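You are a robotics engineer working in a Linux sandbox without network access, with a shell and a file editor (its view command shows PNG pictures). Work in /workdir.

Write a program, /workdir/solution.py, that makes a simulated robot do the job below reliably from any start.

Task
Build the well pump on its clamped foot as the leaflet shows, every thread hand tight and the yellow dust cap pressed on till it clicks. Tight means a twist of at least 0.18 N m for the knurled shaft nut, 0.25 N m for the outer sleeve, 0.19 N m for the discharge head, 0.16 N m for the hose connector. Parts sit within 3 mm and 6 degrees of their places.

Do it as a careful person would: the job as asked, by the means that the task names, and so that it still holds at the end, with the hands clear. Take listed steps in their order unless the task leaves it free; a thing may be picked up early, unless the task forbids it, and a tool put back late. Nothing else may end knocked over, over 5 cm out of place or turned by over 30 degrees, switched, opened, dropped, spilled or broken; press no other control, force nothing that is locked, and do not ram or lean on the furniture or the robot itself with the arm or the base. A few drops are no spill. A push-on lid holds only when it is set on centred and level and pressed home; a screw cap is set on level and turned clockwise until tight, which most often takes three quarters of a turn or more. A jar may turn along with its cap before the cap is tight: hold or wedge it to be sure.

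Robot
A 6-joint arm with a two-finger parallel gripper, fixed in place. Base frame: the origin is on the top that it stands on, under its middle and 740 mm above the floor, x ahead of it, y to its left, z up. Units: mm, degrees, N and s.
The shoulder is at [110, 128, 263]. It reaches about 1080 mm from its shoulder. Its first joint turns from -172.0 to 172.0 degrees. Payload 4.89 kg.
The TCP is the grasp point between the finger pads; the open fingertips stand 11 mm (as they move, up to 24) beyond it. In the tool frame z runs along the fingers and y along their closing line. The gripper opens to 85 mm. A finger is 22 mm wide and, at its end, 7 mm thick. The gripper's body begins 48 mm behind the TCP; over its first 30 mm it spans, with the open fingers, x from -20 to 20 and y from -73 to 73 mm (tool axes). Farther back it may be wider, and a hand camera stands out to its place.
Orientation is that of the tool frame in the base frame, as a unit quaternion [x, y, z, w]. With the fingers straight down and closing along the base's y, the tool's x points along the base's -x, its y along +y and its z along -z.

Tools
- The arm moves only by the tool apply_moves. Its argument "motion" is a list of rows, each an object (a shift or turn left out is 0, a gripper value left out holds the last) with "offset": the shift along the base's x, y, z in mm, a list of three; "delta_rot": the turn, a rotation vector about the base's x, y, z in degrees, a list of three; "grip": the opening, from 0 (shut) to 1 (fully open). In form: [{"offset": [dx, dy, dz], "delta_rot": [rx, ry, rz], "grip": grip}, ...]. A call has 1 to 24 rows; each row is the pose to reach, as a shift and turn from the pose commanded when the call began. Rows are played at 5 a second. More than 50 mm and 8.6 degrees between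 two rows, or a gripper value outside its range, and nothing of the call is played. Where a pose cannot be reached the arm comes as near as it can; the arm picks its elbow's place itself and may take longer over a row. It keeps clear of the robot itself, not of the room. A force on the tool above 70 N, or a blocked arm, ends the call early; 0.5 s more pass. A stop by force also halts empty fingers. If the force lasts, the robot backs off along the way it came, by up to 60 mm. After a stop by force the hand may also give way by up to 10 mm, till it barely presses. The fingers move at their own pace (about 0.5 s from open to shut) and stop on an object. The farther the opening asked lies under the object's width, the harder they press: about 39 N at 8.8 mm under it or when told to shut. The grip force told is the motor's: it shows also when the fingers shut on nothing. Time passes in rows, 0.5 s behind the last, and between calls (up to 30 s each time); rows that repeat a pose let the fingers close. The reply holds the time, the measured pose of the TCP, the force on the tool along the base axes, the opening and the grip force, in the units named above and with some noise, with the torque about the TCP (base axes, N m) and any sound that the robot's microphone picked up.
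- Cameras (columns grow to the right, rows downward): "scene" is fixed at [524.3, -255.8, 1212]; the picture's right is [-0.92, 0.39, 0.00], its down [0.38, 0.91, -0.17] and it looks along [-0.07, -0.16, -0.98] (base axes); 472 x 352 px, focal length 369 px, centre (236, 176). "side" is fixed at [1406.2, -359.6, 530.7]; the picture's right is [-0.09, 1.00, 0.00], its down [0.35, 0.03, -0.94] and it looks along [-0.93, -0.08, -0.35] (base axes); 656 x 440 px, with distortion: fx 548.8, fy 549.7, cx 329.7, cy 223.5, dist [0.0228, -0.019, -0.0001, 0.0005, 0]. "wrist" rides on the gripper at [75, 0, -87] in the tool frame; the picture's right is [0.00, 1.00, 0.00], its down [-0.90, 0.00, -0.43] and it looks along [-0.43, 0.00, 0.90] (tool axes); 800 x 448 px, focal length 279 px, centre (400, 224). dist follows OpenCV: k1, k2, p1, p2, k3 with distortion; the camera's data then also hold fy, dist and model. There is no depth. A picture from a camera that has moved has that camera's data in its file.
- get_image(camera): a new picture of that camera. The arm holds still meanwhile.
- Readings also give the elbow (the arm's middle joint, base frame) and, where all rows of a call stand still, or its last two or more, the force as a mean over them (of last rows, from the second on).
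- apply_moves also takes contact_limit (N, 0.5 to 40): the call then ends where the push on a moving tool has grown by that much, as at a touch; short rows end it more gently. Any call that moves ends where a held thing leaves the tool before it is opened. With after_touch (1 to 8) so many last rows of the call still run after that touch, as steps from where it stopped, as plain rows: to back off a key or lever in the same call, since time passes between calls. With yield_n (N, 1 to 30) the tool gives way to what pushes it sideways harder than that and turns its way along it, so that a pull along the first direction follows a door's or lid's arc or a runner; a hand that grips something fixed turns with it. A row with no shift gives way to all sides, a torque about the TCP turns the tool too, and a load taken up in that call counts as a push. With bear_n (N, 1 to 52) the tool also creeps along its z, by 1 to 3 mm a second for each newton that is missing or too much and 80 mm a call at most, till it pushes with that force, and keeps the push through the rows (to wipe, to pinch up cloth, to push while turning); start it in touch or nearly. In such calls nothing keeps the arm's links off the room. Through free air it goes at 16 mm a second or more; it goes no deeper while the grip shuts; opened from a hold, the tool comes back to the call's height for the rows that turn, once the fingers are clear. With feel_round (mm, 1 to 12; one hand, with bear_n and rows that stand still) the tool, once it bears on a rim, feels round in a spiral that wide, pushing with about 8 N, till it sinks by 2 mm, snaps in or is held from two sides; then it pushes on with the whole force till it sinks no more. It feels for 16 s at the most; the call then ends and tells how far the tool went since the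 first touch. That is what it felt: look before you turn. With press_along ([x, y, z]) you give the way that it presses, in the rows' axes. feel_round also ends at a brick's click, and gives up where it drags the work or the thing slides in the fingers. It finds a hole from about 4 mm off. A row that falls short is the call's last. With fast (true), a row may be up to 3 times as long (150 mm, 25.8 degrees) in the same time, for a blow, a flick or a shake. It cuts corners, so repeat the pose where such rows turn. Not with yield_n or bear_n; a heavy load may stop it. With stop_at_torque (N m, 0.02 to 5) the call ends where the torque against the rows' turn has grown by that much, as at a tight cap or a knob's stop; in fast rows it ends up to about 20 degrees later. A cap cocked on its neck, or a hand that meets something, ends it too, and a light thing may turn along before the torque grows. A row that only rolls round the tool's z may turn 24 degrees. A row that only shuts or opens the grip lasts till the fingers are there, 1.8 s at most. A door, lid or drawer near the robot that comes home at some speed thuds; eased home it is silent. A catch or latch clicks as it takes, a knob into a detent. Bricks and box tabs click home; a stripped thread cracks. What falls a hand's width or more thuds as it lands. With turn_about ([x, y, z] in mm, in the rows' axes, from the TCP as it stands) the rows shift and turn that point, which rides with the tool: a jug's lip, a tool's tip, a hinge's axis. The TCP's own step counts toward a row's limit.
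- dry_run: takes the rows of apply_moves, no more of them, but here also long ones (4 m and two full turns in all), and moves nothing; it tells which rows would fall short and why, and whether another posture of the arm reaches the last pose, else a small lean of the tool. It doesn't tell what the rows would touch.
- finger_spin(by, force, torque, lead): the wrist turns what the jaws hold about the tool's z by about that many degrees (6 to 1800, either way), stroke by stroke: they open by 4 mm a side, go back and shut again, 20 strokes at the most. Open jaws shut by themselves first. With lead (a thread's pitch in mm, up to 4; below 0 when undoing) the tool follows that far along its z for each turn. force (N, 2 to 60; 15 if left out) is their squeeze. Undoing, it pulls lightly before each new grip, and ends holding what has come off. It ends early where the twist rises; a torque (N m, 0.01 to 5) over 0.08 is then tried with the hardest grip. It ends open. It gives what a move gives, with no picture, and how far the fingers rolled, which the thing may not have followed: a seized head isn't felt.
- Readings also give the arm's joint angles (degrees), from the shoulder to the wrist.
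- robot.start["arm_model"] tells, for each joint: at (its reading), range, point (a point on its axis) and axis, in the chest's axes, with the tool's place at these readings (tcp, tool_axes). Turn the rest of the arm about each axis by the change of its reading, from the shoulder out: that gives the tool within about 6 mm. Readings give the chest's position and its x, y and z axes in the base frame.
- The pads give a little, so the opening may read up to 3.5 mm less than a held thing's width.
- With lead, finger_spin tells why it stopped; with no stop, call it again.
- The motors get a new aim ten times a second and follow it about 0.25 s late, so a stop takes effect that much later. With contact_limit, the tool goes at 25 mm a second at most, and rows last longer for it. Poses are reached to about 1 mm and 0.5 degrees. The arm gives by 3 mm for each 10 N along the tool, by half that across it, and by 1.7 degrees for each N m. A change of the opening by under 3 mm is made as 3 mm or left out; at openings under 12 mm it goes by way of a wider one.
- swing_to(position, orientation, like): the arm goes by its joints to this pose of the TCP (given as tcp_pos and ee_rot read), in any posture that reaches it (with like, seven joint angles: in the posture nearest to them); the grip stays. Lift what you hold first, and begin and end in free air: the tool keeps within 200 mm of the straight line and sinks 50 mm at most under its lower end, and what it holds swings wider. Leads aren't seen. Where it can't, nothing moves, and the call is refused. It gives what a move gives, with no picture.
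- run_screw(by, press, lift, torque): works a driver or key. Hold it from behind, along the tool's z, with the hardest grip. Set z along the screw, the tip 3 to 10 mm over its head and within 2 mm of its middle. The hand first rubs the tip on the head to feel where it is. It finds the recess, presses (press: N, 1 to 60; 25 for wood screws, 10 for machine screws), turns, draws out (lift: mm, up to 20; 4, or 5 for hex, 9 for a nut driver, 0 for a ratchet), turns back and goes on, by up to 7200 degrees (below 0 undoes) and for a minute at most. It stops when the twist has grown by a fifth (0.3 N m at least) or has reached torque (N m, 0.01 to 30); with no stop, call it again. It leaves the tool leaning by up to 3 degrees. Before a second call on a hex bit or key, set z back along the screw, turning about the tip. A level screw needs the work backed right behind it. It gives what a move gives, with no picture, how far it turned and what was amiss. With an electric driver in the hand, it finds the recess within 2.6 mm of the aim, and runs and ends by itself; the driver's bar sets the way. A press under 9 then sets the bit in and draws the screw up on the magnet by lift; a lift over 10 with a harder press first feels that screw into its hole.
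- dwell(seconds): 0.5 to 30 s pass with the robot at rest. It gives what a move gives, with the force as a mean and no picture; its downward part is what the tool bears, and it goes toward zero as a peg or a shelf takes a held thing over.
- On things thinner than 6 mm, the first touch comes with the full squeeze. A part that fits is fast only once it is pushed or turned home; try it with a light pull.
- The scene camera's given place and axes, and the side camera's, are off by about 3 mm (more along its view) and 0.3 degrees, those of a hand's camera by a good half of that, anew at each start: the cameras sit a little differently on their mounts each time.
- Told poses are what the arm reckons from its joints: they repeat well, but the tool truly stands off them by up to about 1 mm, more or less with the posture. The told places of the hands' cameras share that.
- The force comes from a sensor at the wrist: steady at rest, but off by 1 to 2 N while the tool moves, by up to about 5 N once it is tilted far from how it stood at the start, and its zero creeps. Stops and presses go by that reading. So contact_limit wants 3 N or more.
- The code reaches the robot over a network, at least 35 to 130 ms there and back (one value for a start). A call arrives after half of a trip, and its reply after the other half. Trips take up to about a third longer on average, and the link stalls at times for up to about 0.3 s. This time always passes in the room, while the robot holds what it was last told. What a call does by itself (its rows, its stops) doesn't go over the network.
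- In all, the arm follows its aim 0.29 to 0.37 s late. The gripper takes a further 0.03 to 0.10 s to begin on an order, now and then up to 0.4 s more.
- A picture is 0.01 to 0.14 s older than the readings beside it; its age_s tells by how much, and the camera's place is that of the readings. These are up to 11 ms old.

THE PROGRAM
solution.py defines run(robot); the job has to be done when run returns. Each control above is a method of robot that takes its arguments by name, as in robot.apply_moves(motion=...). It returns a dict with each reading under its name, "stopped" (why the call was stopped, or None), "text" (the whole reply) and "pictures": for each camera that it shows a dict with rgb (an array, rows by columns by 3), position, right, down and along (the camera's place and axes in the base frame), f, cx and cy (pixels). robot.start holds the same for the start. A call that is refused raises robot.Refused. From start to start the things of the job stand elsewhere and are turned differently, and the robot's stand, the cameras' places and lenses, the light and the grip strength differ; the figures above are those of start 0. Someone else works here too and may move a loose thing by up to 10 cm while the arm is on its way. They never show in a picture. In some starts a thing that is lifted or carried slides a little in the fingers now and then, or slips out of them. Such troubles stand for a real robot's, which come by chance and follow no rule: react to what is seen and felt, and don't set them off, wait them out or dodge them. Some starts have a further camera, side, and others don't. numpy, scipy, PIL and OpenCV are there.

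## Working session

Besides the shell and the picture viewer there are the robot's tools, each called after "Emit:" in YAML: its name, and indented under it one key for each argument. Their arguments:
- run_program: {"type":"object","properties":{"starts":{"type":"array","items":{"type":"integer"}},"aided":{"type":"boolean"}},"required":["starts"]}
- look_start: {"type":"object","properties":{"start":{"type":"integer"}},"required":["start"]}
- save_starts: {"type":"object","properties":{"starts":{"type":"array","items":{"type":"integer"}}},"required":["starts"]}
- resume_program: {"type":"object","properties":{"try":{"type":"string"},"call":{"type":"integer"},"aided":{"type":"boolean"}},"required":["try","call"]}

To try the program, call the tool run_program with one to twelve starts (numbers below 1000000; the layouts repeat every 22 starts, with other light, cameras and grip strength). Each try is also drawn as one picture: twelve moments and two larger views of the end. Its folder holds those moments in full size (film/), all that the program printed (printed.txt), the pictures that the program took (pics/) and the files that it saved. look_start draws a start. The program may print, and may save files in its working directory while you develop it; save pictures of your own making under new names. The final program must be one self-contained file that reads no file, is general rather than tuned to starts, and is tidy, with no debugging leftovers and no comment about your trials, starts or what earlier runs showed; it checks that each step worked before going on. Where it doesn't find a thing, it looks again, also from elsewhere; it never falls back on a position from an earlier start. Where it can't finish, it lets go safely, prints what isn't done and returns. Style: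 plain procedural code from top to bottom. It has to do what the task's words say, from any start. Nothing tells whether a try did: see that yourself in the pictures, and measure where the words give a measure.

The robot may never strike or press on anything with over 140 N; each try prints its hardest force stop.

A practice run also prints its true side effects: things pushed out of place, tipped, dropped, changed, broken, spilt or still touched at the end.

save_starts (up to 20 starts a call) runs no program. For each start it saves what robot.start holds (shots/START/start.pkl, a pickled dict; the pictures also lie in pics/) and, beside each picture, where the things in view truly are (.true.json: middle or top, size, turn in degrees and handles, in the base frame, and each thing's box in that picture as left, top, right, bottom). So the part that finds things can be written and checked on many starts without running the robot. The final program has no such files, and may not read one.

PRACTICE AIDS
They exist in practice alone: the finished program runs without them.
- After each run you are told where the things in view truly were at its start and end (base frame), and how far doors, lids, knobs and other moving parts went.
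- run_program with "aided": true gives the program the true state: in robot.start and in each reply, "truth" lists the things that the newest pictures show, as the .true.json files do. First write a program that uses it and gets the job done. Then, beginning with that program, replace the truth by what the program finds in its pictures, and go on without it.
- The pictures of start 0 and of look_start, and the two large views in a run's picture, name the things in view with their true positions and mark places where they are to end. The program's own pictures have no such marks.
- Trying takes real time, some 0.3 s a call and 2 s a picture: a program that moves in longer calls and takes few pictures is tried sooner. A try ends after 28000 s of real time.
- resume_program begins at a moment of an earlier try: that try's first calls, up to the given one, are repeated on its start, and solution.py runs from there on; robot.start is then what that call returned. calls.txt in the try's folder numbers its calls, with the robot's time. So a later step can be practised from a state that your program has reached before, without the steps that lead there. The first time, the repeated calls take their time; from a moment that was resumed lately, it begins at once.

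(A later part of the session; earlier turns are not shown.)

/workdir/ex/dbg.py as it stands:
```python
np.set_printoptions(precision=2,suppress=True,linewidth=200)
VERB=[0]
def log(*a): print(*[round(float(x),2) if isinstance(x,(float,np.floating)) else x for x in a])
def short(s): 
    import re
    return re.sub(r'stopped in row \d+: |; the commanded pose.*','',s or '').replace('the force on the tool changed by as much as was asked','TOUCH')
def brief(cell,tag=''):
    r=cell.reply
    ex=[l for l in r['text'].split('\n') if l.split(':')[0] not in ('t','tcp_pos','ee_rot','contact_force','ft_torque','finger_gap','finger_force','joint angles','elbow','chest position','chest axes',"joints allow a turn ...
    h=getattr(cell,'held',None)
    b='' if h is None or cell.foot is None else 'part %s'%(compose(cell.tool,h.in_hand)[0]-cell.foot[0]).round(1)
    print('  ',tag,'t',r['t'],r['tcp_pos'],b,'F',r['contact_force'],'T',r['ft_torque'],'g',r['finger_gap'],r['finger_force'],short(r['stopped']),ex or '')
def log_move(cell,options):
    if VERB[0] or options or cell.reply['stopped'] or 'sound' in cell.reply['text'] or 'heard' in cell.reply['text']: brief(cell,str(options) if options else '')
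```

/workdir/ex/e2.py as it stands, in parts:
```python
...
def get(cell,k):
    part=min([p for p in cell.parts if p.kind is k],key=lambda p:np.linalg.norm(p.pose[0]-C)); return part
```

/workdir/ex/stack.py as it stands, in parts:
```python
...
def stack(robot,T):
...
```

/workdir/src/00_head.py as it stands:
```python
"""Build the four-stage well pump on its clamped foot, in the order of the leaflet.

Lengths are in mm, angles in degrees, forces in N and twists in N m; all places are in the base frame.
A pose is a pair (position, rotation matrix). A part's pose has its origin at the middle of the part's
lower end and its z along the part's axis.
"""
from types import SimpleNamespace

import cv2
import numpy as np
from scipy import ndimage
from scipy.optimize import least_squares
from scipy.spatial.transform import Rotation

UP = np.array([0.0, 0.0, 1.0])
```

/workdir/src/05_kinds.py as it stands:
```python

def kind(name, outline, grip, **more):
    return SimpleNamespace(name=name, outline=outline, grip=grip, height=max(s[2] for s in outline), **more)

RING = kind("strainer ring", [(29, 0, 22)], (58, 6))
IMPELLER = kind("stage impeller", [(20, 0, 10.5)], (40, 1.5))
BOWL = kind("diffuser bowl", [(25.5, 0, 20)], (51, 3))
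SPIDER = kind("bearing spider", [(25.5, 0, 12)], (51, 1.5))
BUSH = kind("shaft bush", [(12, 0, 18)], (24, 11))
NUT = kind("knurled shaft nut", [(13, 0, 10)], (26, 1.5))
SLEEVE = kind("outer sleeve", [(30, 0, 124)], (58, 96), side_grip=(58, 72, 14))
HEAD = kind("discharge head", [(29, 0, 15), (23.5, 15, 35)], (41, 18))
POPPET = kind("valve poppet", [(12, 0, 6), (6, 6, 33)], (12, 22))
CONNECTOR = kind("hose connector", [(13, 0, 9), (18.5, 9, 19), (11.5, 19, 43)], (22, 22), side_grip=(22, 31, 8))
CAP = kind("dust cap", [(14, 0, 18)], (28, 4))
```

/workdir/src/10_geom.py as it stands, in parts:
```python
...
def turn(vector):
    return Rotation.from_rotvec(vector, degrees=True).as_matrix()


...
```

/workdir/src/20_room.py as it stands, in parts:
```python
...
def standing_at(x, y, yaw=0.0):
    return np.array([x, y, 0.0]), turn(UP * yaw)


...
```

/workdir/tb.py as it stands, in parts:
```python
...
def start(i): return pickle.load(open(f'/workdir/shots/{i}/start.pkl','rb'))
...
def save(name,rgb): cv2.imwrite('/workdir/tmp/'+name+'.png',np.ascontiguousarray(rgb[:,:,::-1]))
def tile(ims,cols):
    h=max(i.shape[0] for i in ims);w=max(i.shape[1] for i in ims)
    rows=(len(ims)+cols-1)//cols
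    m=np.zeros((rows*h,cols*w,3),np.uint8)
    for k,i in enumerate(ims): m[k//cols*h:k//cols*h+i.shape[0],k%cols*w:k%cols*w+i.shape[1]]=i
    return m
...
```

```bash
cd /workdir && cat > src/40_see.py <<'E'

# ---------------------------------------------------------------- pictures

MAT_COLOUR = np.array([66.0, 116.0, 90.0])


def as_view(picture):
    """A picture with its camera's pose, its colours balanced on the bench's green mat."""
    axes = np.column_stack([picture["right"], picture["down"], picture["along"]]).astype(float)
    rgb = np.asarray(picture["rgb"], np.float32)
    red, green, blue = cv2.split(cv2.blur(rgb, (3, 3)) + 4)
    greenish = (green > 1.2 * red) & (green > 1.05 * blue) & (green > 40)
    mat = np.median(rgb[greenish], axis=0) if greenish.mean() > 0.02 else MAT_COLOUR
    told = np.array(picture["position"], float), axes
    return SimpleNamespace(rgb=(rgb * (MAT_COLOUR / mat)).astype(np.float32), told=told, camera=told,
                           focal=np.array([picture["f"], picture.get("fy", picture["f"])], float),
                           centre=np.array([picture["cx"], picture["cy"]], float))


def project(view, points):
    local = (points - view.camera[0]) @ view.camera[1]
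    return view.centre + view.focal * local[..., :2] / np.maximum(local[..., 2:], 1.0)


def sight_lines(view, pixels):
    flat = (np.asarray(pixels, float) - view.centre) / view.focal
    return np.concatenate([flat, np.ones_like(flat[..., :1])], axis=-1) @ view.camera[1].T


def on_level(view, pixels, height):
    """Where these pixels lie on the level plane at this height."""
    lines = sight_lines(view, pixels)
    return view.camera[0] + lines * (height - view.camera[0][2]) / np.minimum(lines[..., 2:], -0.05)


def sample(view, image, points, outside=0.0):
    """An image's values where these points show."""
    pixels = project(view, points).astype(np.float32)
    flat = pixels.reshape(-1, pixels.shape[-2], 2) if pixels.ndim > 2 else pixels[None]
    values = cv2.remap(image, flat, None, cv2.INTER_LINEAR, borderValue=(outside,) * 3)
    return values.reshape(pixels.shape[:-1] + image.shape[2:])


def ramp(value, low, high):
    return np.clip((value - low) / (high - low), 0, 1)


def colours(rgb):
    """How well each pixel fits each of the job's colours, from 0 to 1."""
    red, green, blue = np.moveaxis(rgb + 6, -1, 0)
    cool, warm, light = np.log(green / red), np.log(green / blue), (red + green + blue) / 3
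    plain = ramp(np.abs(cool), 0.32, 0.2) * ramp(np.abs(warm), 0.35, 0.22)
    return {"mat": ramp(cool, 0.17, 0.33) * ramp(warm, -0.02, 0.08) * ramp(green, 30, 45),
            "white": plain * ramp(light, 150, 185),
            "paper": plain * ramp(light, 110, 150),
            "dark": ramp(cool, 0.35, 0.2) * ramp(light, 85, 65) * ramp(warm, 0.45, 0.3),
            "steel": plain * ramp(light, 60, 80),
            "brass": ramp(cool, 0.0, -0.1) * ramp(cool, -0.9, -0.7) * ramp(warm, 0.3, 0.45),
            "red": ramp(cool, -0.55, -0.8) * ramp(warm, 0.45, 0.3)}


def tints(view):
    if not hasattr(view, "tints"):
        view.tints = colours(cv2.GaussianBlur(view.rgb, (0, 0), 0.6))
    return view.tints


def islands(view):
    """The patches that the mat surrounds, each as its pixels' columns and rows."""
    labels, count = ndimage.label(ndimage.binary_fill_holes(~outside_and_mat(view)))
    return [np.argwhere(labels[window] == k + 1)[:, ::-1] + [window[1].start, window[0].start]
            for k, window in enumerate(ndimage.find_objects(labels))]


def outside_and_mat(view):
    mat = tints(view)["mat"] > 0.5
    labels = ndimage.label(~mat)[0]
    border = np.concatenate([labels[0], labels[-1], labels[:, 0], labels[:, -1]])
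    return mat | np.isin(labels, border)
E
cat > tmp/t.py <<'E'
import sys; sys.path.insert(0,'/workdir')
import tb,time
exec(''.join(open('src/'+f).read() for f in ('00_head.py','05_kinds.py','10_geom.py','20_room.py','40_see.py')))
ims=[]
for i in range(0,16):
    v=as_view(tb.start(i)['pictures']['scene']); t=tints(v)
    im=np.stack([t['paper'],t['mat']*.5,t['paper']],-1)*255
    for p in islands(v):
        if len(p)>8: im[p[:,1],p[:,0]]=(255,255,0)
    ims.append(im.astype(np.uint8))
tb.save('a',tb.tile(ims,4))
E
python3 tmp/t.py
```

```text
(no output)
```

View /workdir/tmp/a.png

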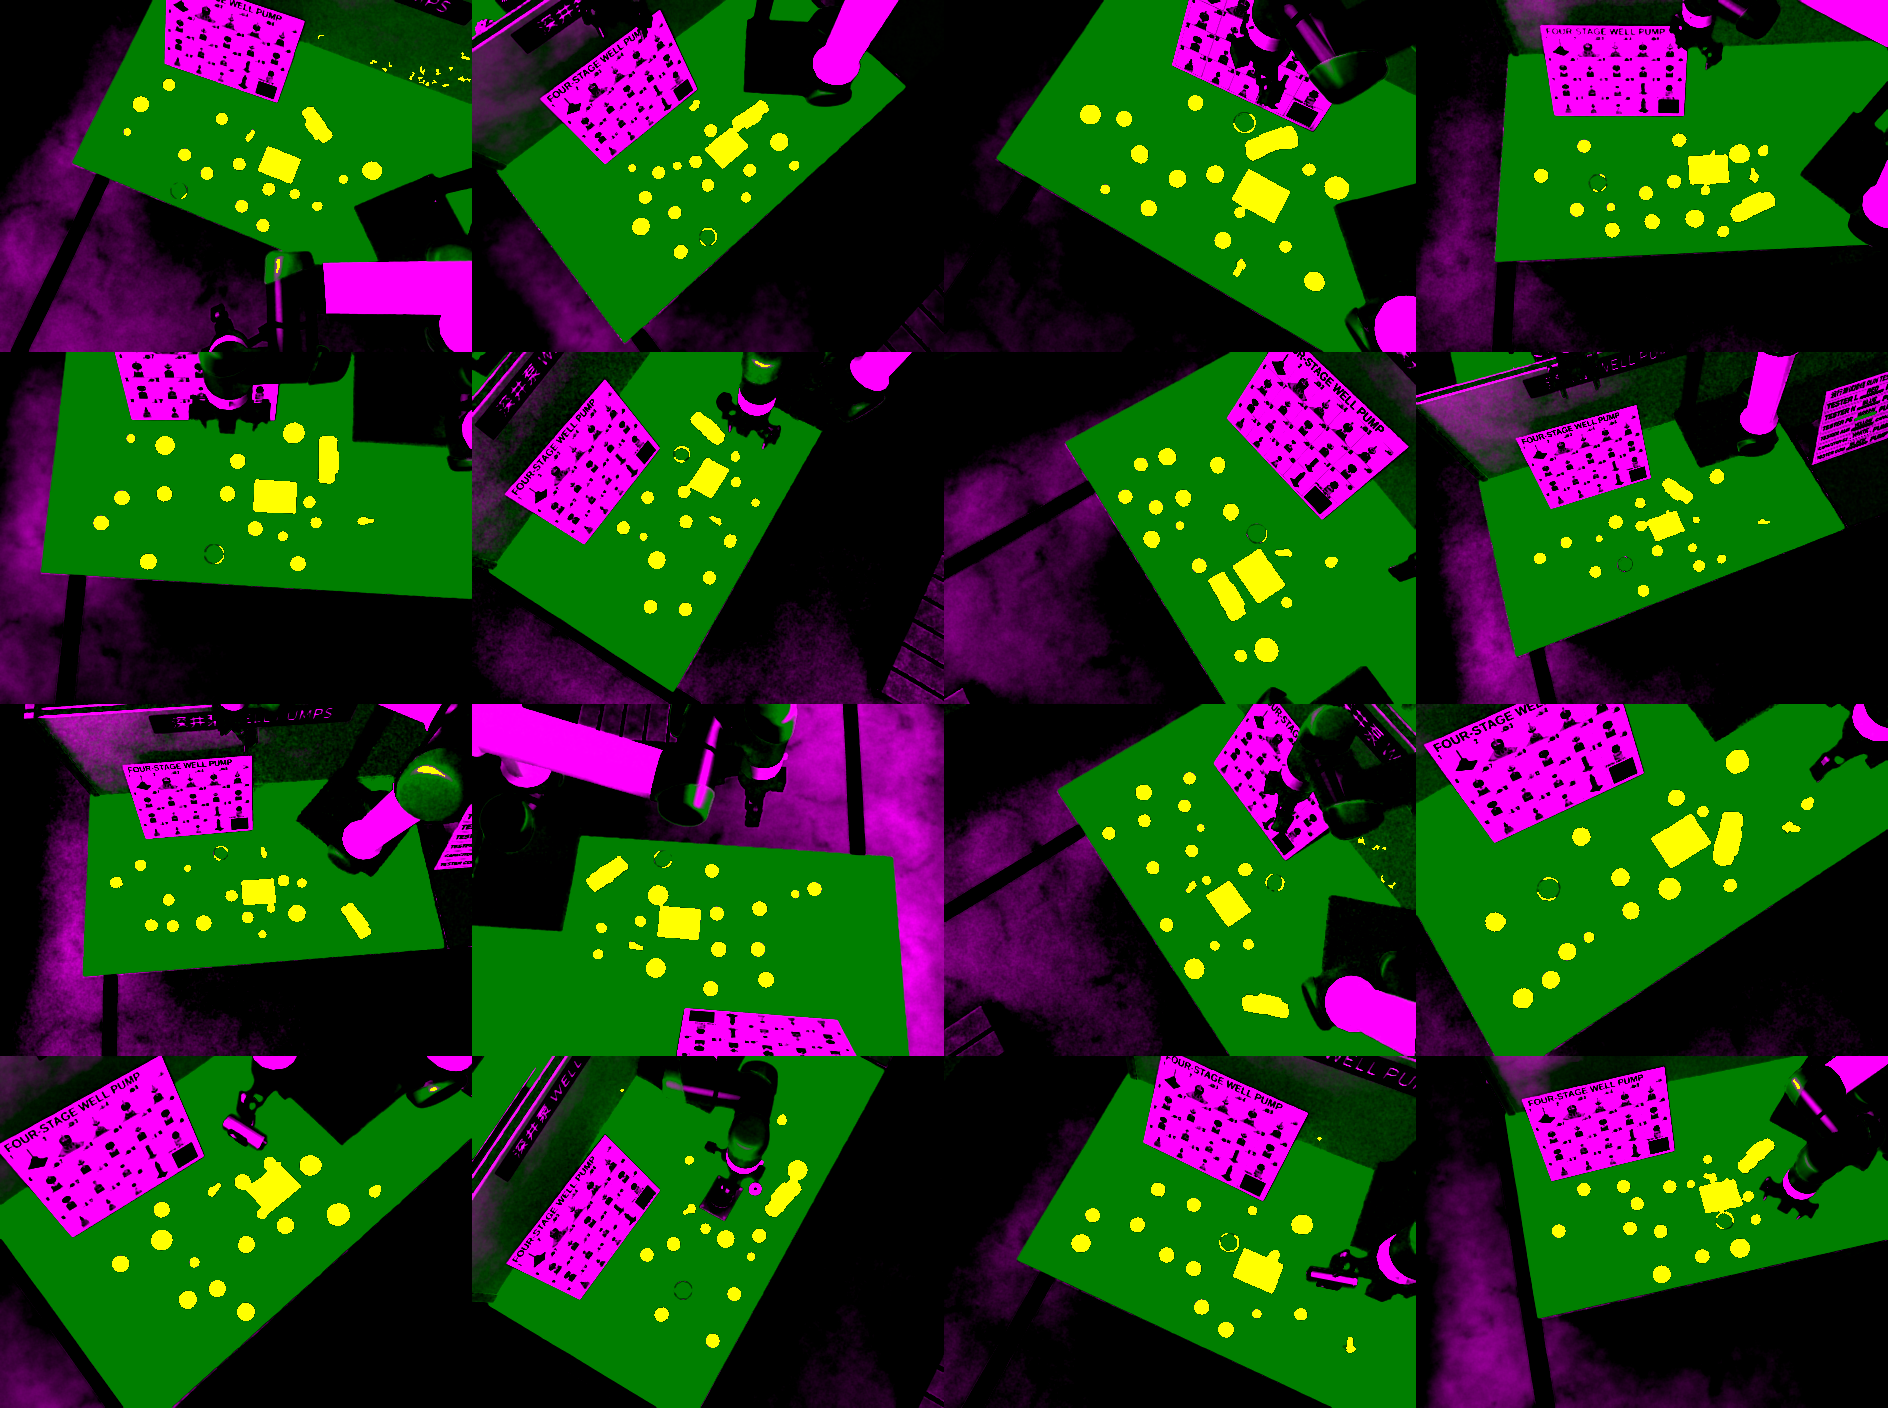

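```bash
cd /workdir && python3 - <<'E'
s=open('src/40_see.py').read()
s=s[:s.index('def islands(view)')]
a=s.index('def sample(');b=s.index('def ramp(')
s=s[:a]+'''def sample(view, image, points):
    """An image's values where these points show; zero outside the picture."""
    pixels = project(view, points).astype(np.float32).reshape(-1, 2)
    rows = np.resize(pixels, (len(pixels) // 1024 + 1, 1024, 2))
    values = cv2.remap(image, rows, None, cv2.INTER_LINEAR).reshape((-1,) + image.shape[2:])
    return values[:len(pixels)].reshape(points.shape[:-1] + image.shape[2:])


'''+s[b:]
s=s.replace('ramp(warm, -0.02, 0.08)','ramp(warm, 0.03, 0.12)')
s+='''def grid(*axes):
    return np.stack(np.meshgrid(*axes, indexing="ij"), axis=-1).reshape(-1, len(axes)).astype(float)


def placed(points, spots):
    """The points of a model at each of many spots (x, y, yaw) on the bench."""
    cos, sin = np.cos(np.radians(spots[:, 2:])), np.sin(np.radians(spots[:, 2:]))
    x, y, z = points.T
    return np.stack([spots[:, :1] + cos * x - sin * y, spots[:, 1:2] + sin * x + cos * y, z + 0 * cos], axis=-1)


def best_spot(score, spots, steps):
    """The spot that scores best, refined from the best of these in ever smaller steps, and its score."""
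    scores = np.concatenate([score(spots[k:k + 4000]) for k in range(0, len(spots), 4000)])
    nudges = grid(*[(-1, -0.5, 0, 0.5, 1) if step else (0,) for step in steps]) * steps
    for scale in (1, 1, 0.5, 0.25, 0.12):
        spots = spots[np.argmax(scores)] + nudges * scale
        scores = score(spots)
    return spots[np.argmax(scores)], scores.max()
'''
open('src/40_see.py','w').write(s)
E
cat > src/42_bench.py <<'E'

# ---------------------------------------------------------------- the bench and the leaflet

LEAFLET_SIZE, LEAFLET_LEAN = np.array([211.0, 305.0]), 29.0


def bench_mask(view):
    """The largest stretch of mat in a picture."""
    labels, count = ndimage.label(ndimage.binary_opening(tints(view)["mat"] > 0.6, iterations=2))
    return labels == 1 + np.argmax(np.bincount(labels.ravel(), minlength=2)[1:])


def loose_things(view):
    """Rough places of the patches that the mat surrounds."""
    mat = bench_mask(view)
    labels, count = ndimage.label(ndimage.binary_fill_holes(mat) & (tints(view)["mat"] < 0.2))
    middles = ndimage.center_of_mass(labels > 0, labels, [k for k in range(1, count + 1) if np.sum(labels == k) > 12])
    return on_level(view, np.reshape(middles, (-1, 2))[:, ::-1], 10)


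def find_leaflet(views, middle):
    """The pose of the middle of the leaflet's lower edge, with y pointing behind it."""
    half, tall = LEAFLET_SIZE

    def on_sheet(points):
        return np.insert(points, 1, 0, axis=1) @ turn([-LEAFLET_LEAN, 0, 0]).T + UP * 5

    def frame(margin):
        across, up = np.linspace(-half, half, 8) * 0.9, np.linspace(20, tall - 20, 5)
        return on_sheet(np.vstack([grid(across, (-margin, tall + margin)), grid((-half - margin, half + margin), up)]))

    inside, around = np.vstack([frame(-9), on_sheet(grid((-130, 0, 130), (70, 150, 230)))]), frame(9)
    ahead = grid(np.linspace(-half, half, 6), (-20,), (0,))
    layers = []
    for view in views:
        sheet = cv2.morphologyEx(tints(view)["paper"], cv2.MORPH_CLOSE, np.ones((7, 7)))
        printed = ramp(cv2.blur(sheet - tints(view)["paper"], (21, 21)), 0, 0.08)
        layers.append((view, (sheet * (0.4 + 0.6 * printed)).astype(np.float32), tints(view)["mat"]))

    def score(spots):
        return sum(sample(view, sheet, placed(inside, spots)).mean(axis=1)
                   - 0.6 * sample(view, sheet, placed(around, spots)).mean(axis=1)
                   + 0.2 * sample(view, mat, placed(ahead, spots)).mean(axis=1) for view, sheet, mat in layers)

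    spots = grid(np.arange(-640, 641, 20), np.arange(-640, 641, 20), np.arange(0, 360, 7.5))
    behind = -spots[:, 0] * np.sin(np.radians(spots[:, 2])) + spots[:, 1] * np.cos(np.radians(spots[:, 2]))
    facing = (behind > 100) & (behind > 0.5 * np.hypot(spots[:, 0], spots[:, 1]))
    spot, fit = best_spot(score, spots[facing] + [middle[0], middle[1], 0], (20, 20, 6))
    log('leaflet', spot, fit)  #DBG
    return standing_at(*spot)
E
cat > tmp/t.py <<'E'
import sys; sys.path.insert(0,'/workdir')
import tb,time
exec(''.join(open('src/'+f).read() for f in ('00_head.py','05_kinds.py','10_geom.py','20_room.py','40_see.py','42_bench.py','../ex/dbg.py')))
ims=[]
L={}
for i in range(0,40):
    s=tb.start(i); v=as_view(s['pictures']['scene']); w=as_view(s['pictures']['wrist'])
    P=loose_things(v); mid=np.median(P,axis=0); t=time.time()
    print(i,len(P),mid.round(),end=' '); lf=find_leaflet([v,w],mid); L[i]=lf
    g=grid(np.arange(-500,1000,3.),np.arange(450,-650,-3.),(0,)).reshape(500,-1,3).transpose(1,0,2)
    im=np.clip(sample(v,v.rgb,lf[0]+g@lf[1].T),0,255).astype(np.uint8).copy()
    im[150,::3]=(255,0,0); im[150-78,::3]=(255,0,0); im[::3,167-70]=(255,0,0);im[::3,167+70]=(255,0,0)
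    ims.append(cv2.resize(im,None,fx=.7,fy=.7,interpolation=cv2.INTER_AREA))
tb.save('a',tb.tile(ims[:25],5))
E
python3 tmp/t.py
```

```text
0 17 [ 409. -487.   10.] leaflet [ 364.26 -778.25  135.39] 0.93
1 17 [ 395. -360.   10.] leaflet [ 257.29 -519.07  135.75] 1.88
2 16 [ 389. -386.   10.] leaflet [ 264.72 -565.09  137.28] 1.12
3 17 [ 409. -452.   10.] leaflet [ 340.43 -764.29  131.64] 1.85
4 17 [ 308. -472.   10.] leaflet [  91.01 -813.44   93.75] 0.71
5 16 [ 617. -122.   10.] leaflet [ 595.34 -364.95  174.36] 1.28
6 17 [653. -52.  10.] leaflet [ 705.35 -373.2   185.25] 1.6
7 16 [ 310. -451.   10.] leaflet [  76.22 -601.24   88.5 ] 1.82
8 16 [ 532. -218.   10.] leaflet [ 405.34 -469.65  135.75] 1.6
9 16 [ 546. -161.   10.] leaflet [ 691.5  -380.24  180.36] 1.07
10 18 [ 563. -231.   10.] leaflet [ 419.34 -478.85  132.75] 1.43
11 17 [ 378. -506.   10.] leaflet [  71.56 -604.62   82.5 ] 0.88
12 14 [ 141. -639.   10.] leaflet [-119.8  -647.77   84.72] 1.05
13 13 [ 343. -519.   10.] leaflet [  96.54 -690.51   84.36] 1.12
14 16 [ 353. -512.   10.] leaflet [  77.08 -684.25   84.78] 1.04
15 17 [ 548. -311.   10.] leaflet [ 524.42 -564.32  136.11] 1.42
16 15 [ 300. -488.   10.] leaflet [  74.03 -582.     87.  ] 1.14
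17 18 [600. -44.  10.] leaflet [ 719.11 -319.86  184.5 ] 1.4
18 10 [ 504. -534.   10.] leaflet [ 385.32 -771.53  126.78] 1.15
19 15 [ 546. -269.   10.] leaflet [ 430.1  -511.22  125.64] 1.29
20 17 [ 302. -467.   10.] leaflet [  58.52 -683.77   84.75] 1.1
21 18 [ 611. -100.   10.] leaflet [ 722.52 -342.63  178.5 ] 1.44
22 17 [ 408. -484.   10.] leaflet [ 361.23 -773.79  136.14] 1.92
23 16 [ 411. -374.   10.] leaflet [ 304.88 -513.52  129.36] 0.84
24 17 [ 387. -392.   10.] leaflet [ 367.39 -529.86  129.75] 0.69
25 16 [ 464. -495.   10.] leaflet [ 345.15 -765.44  132.  ] 0.99
26 17 [ 308. -461.   10.] leaflet [  83.72 -626.21   93.39] 1.16
27 13 [639. -88.  10.] leaflet [ 665.05 -368.21  175.14] 1.59
28 17 [658. -55.  10.] leaflet [ 706.4  -373.4   185.97] 1.58
29 16 [ 315. -447.   10.] leaflet [  77.18 -606.8    88.11] 2.01
30 15 [ 533. -306.   10.] leaflet [ 400.03 -470.26  135.36] 1.24
31 12 [ 497. -129.   10.] leaflet [ 714.15 -389.5   178.11] 1.31
32 16 [ 570. -260.   10.] leaflet [ 414.76 -477.75  133.14] 1.14
33 17 [ 382. -504.   10.] leaflet [  66.51 -653.63   83.64] 1.66
34 15 [ 122. -577.   10.] leaflet [-121.21 -700.63   83.64] 1.24
35 17 [ 342. -489.   10.] leaflet [  99.09 -687.68   84.75] 1.04
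36 17 [ 349. -501.   10.] leaflet [ 107.68 -613.25   97.89] 0.75
37 15 [ 572. -322.   10.] leaflet [ 524.07 -569.57  135.75] 1.4
38 17 [ 361. -429.   10.] leaflet [  82.7  -593.     86.64] 1.26
39 18 [592. -38.  10.] leaflet [ 708.34 -314.11  185.25] 1.21
```

```bash
cd /workdir && python3 - <<'E'
s=open('src/42_bench.py').read()
s=s.replace('''layers.append((view, (sheet * (0.4 + 0.6 * printed)).astype(np.float32), tints(view)["mat"]))''','''layers.append((view, (sheet * (0.3 + 0.7 * printed) - tints(view)["mat"]).astype(np.float32)))''')
a=s.index('        return sum(sample(view, sheet');b=s.index('    spots = grid(np.arange(-640')
s=s[:a]+'''        return sum(sample(view, layer, placed(inside, spots)).mean(axis=1)
                   - 0.8 * sample(view, layer, placed(around, spots)).mean(axis=1) for view, layer in layers)

'''+s[b:]
s=s.replace('''    inside, around = np.vstack([frame(-9), on_sheet(grid((-130, 0, 130), (70, 150, 230)))]), frame(9)
    ahead = grid(np.linspace(-half, half, 6), (-20,), (0,))
''','''    inside, around = np.vstack([frame(-9), on_sheet(grid((-130, 0, 130), (70, 150)))]), frame(9)
''').replace('np.linspace(20, tall - 20, 5)','tall * np.array([0.05, 0.15, 0.3, 0.55, 0.85])')
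open('src/42_bench.py','w').write(s)
E
python3 tmp/t.py | awk '{print}' > tmp/o.txt; paste <(head -18 tmp/o.txt | sed 's/\[[^]]*\] leaflet//') <(tail -18 tmp/o.txt| sed 's/\[[^]]*\] leaflet//')
```

```text
0 17  [ 361.76 -775.65  136.14] 1.2	22 17  [ 358.83 -771.39  136.86] 2.4
1 17  [ 258.49 -517.87  135.75] 2.46	23 16  [ 258.58 -519.82  136.47] 1.13
2 16  [ 256.02 -557.59  137.25] 1.57	24 17  [ 258.59 -557.36  138.  ] 1.01
3 17  [ 340.53 -764.39  132.  ] 2.33	25 16  [ 343.85 -759.24  132.36] 1.27
4 17  [  83.41 -635.94   92.61] 1.19	26 17  [  86.22 -627.41   93.  ] 1.41
5 16  [ 655.34 -369.95  175.5 ] 1.89	27 13  [ 663.85 -368.21  175.14] 1.98
6 17  [ 699.15 -372.    185.25] 2.03	28 17  [ 706.4  -373.4   185.25] 2.04
7 16  [  76.22 -599.84   88.5 ] 2.21	29 16  [  77.18 -603.     88.14] 2.54
8 16  [ 405.34 -469.65  135.75] 1.97	30 15  [ 400.03 -472.66  135.75] 1.66
9 16  [ 700.2  -382.64  179.25] 1.55	31 12  [ 714.15 -389.5   178.14] 1.56
10 18  [ 418.04 -477.55  133.11] 1.96	32 16  [ 413.56 -477.75  133.86] 1.43
11 17  [  67.86 -598.42   83.64] 1.15	33 17  [  72.71 -596.23   83.61] 2.69
12 14  [-128.6  -708.97   82.89] 1.48	34 15  [-121.21 -700.53   84.  ] 1.78
13 13  [  97.74 -689.21   84.75] 1.51	35 17  [ 100.29 -690.08   85.11] 1.18
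14 16  [  73.38 -687.95   84.39] 1.34	36 17  [  83.98 -693.15   85.14] 0.95
15 17  [ 525.62 -561.92  136.11] 1.83	37 15  [ 524.07 -568.27  136.14] 1.77
16 15  [  75.23 -581.9    86.64] 1.44	38 17  [  83.9  -584.3    87.36] 1.78
17 18  [ 716.51 -317.46  185.64] 1.83	39 18  [ 708.34 -314.21  185.22] 1.61
```

View /workdir/tmp/a.png

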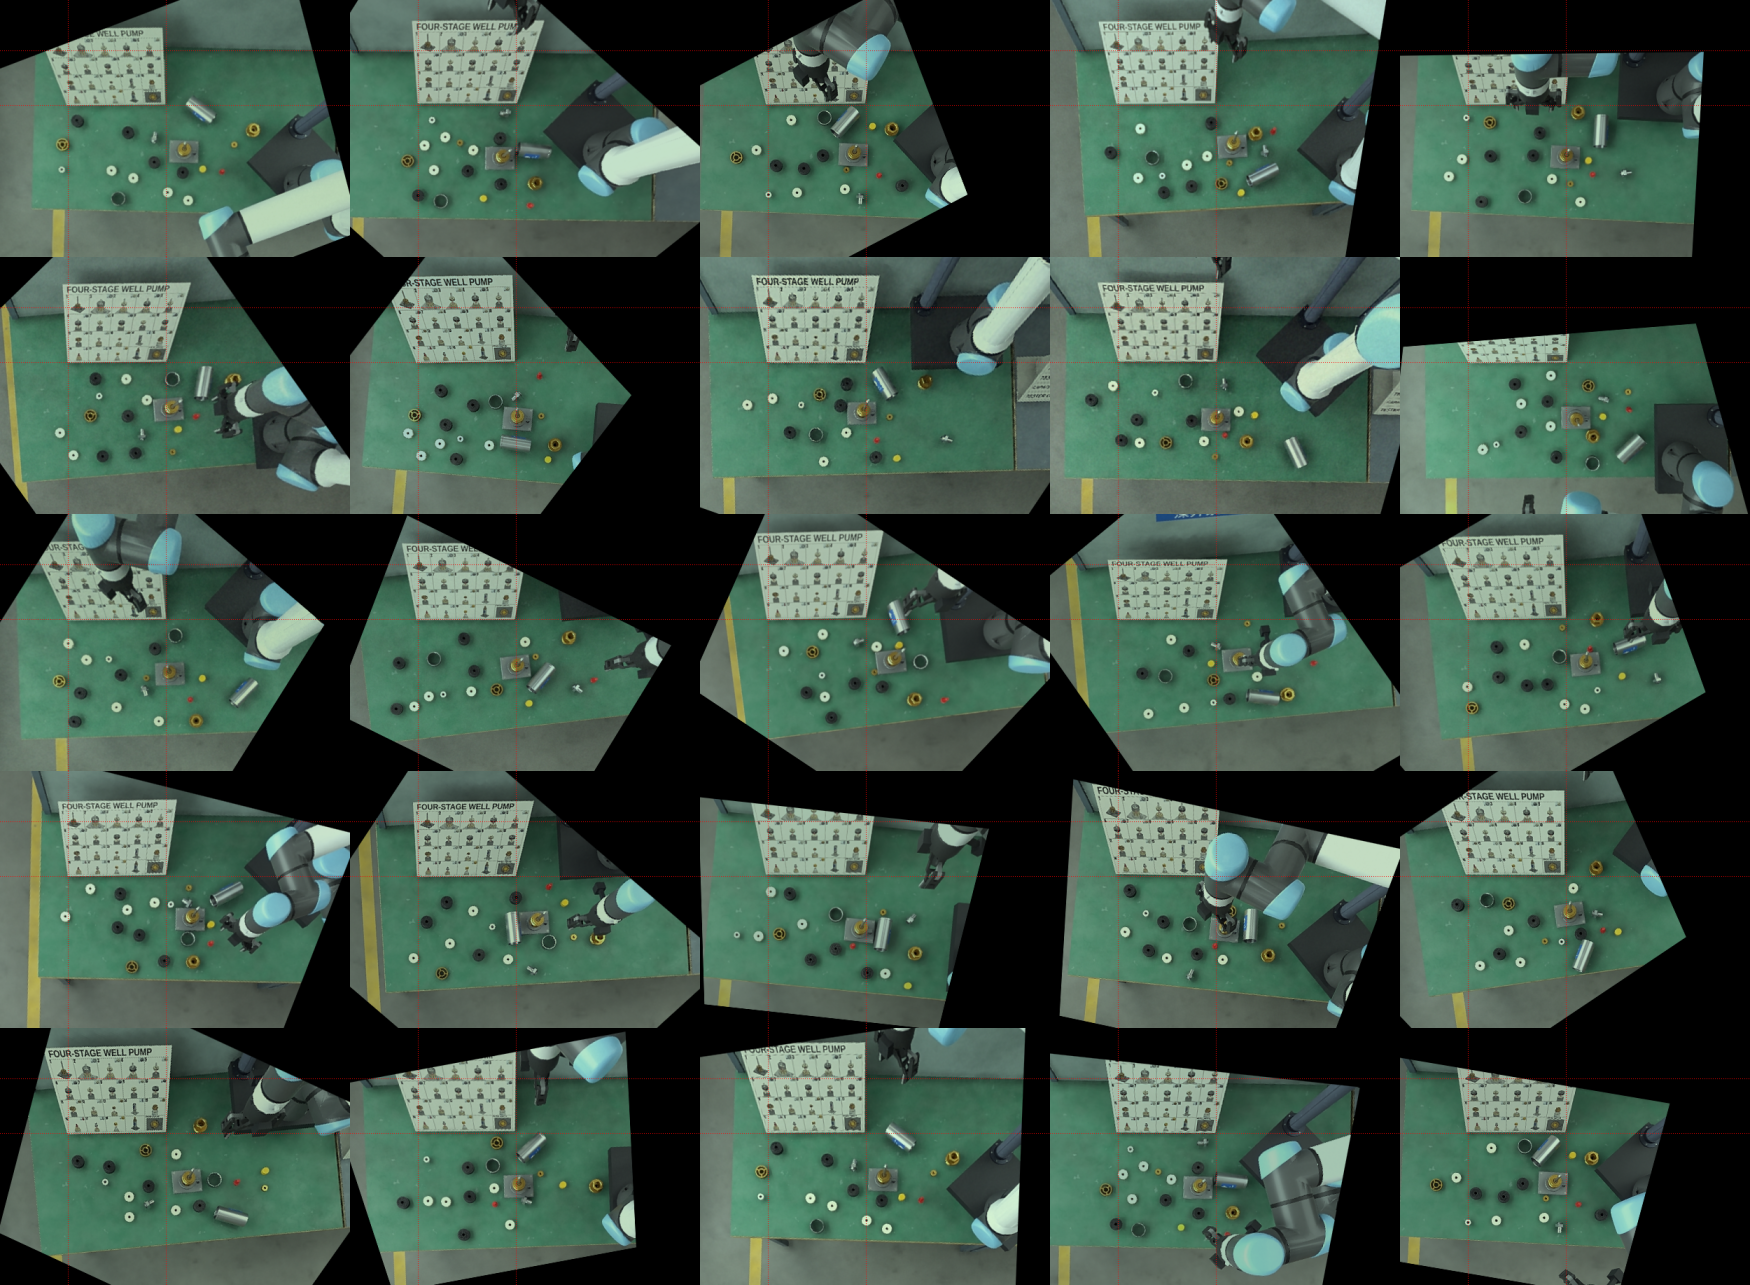

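```bash
cd /workdir && python3 -c "
from tb import *
ims=[]
for i in (35,36,34):
    s=start(i); print(s['pictures'].keys(), s['tcp_pos'], s['joint angles'] if 'joint angles' in s else [k for k in s])
    ims+=[cv2.resize(s['pictures'][c]['rgb'],(600,400)) if c in s['pictures'] else np.zeros((400,600,3),np.uint8) for c in ('scene','wrist','side')]
save('a',tile(ims,3))
"
```

```text
dict_keys(['scene', 'wrist', 'side']) [-187.0, -752.2, 443.2] [-117.9, 47.4, 0.0, 22.4, 69.8, 90.0, -117.9]
dict_keys(['scene', 'wrist', 'side']) [-201.5, -748.9, 379.1] [-119.0, 43.7, 0.0, 38.9, 82.6, 90.0, -118.9]
dict_keys(['scene', 'wrist', 'side']) [-52.3, -558.1, 344.3] [-114.9, 9.9, 0.0, 94.2, 104.1, 90.1, -114.9]
```

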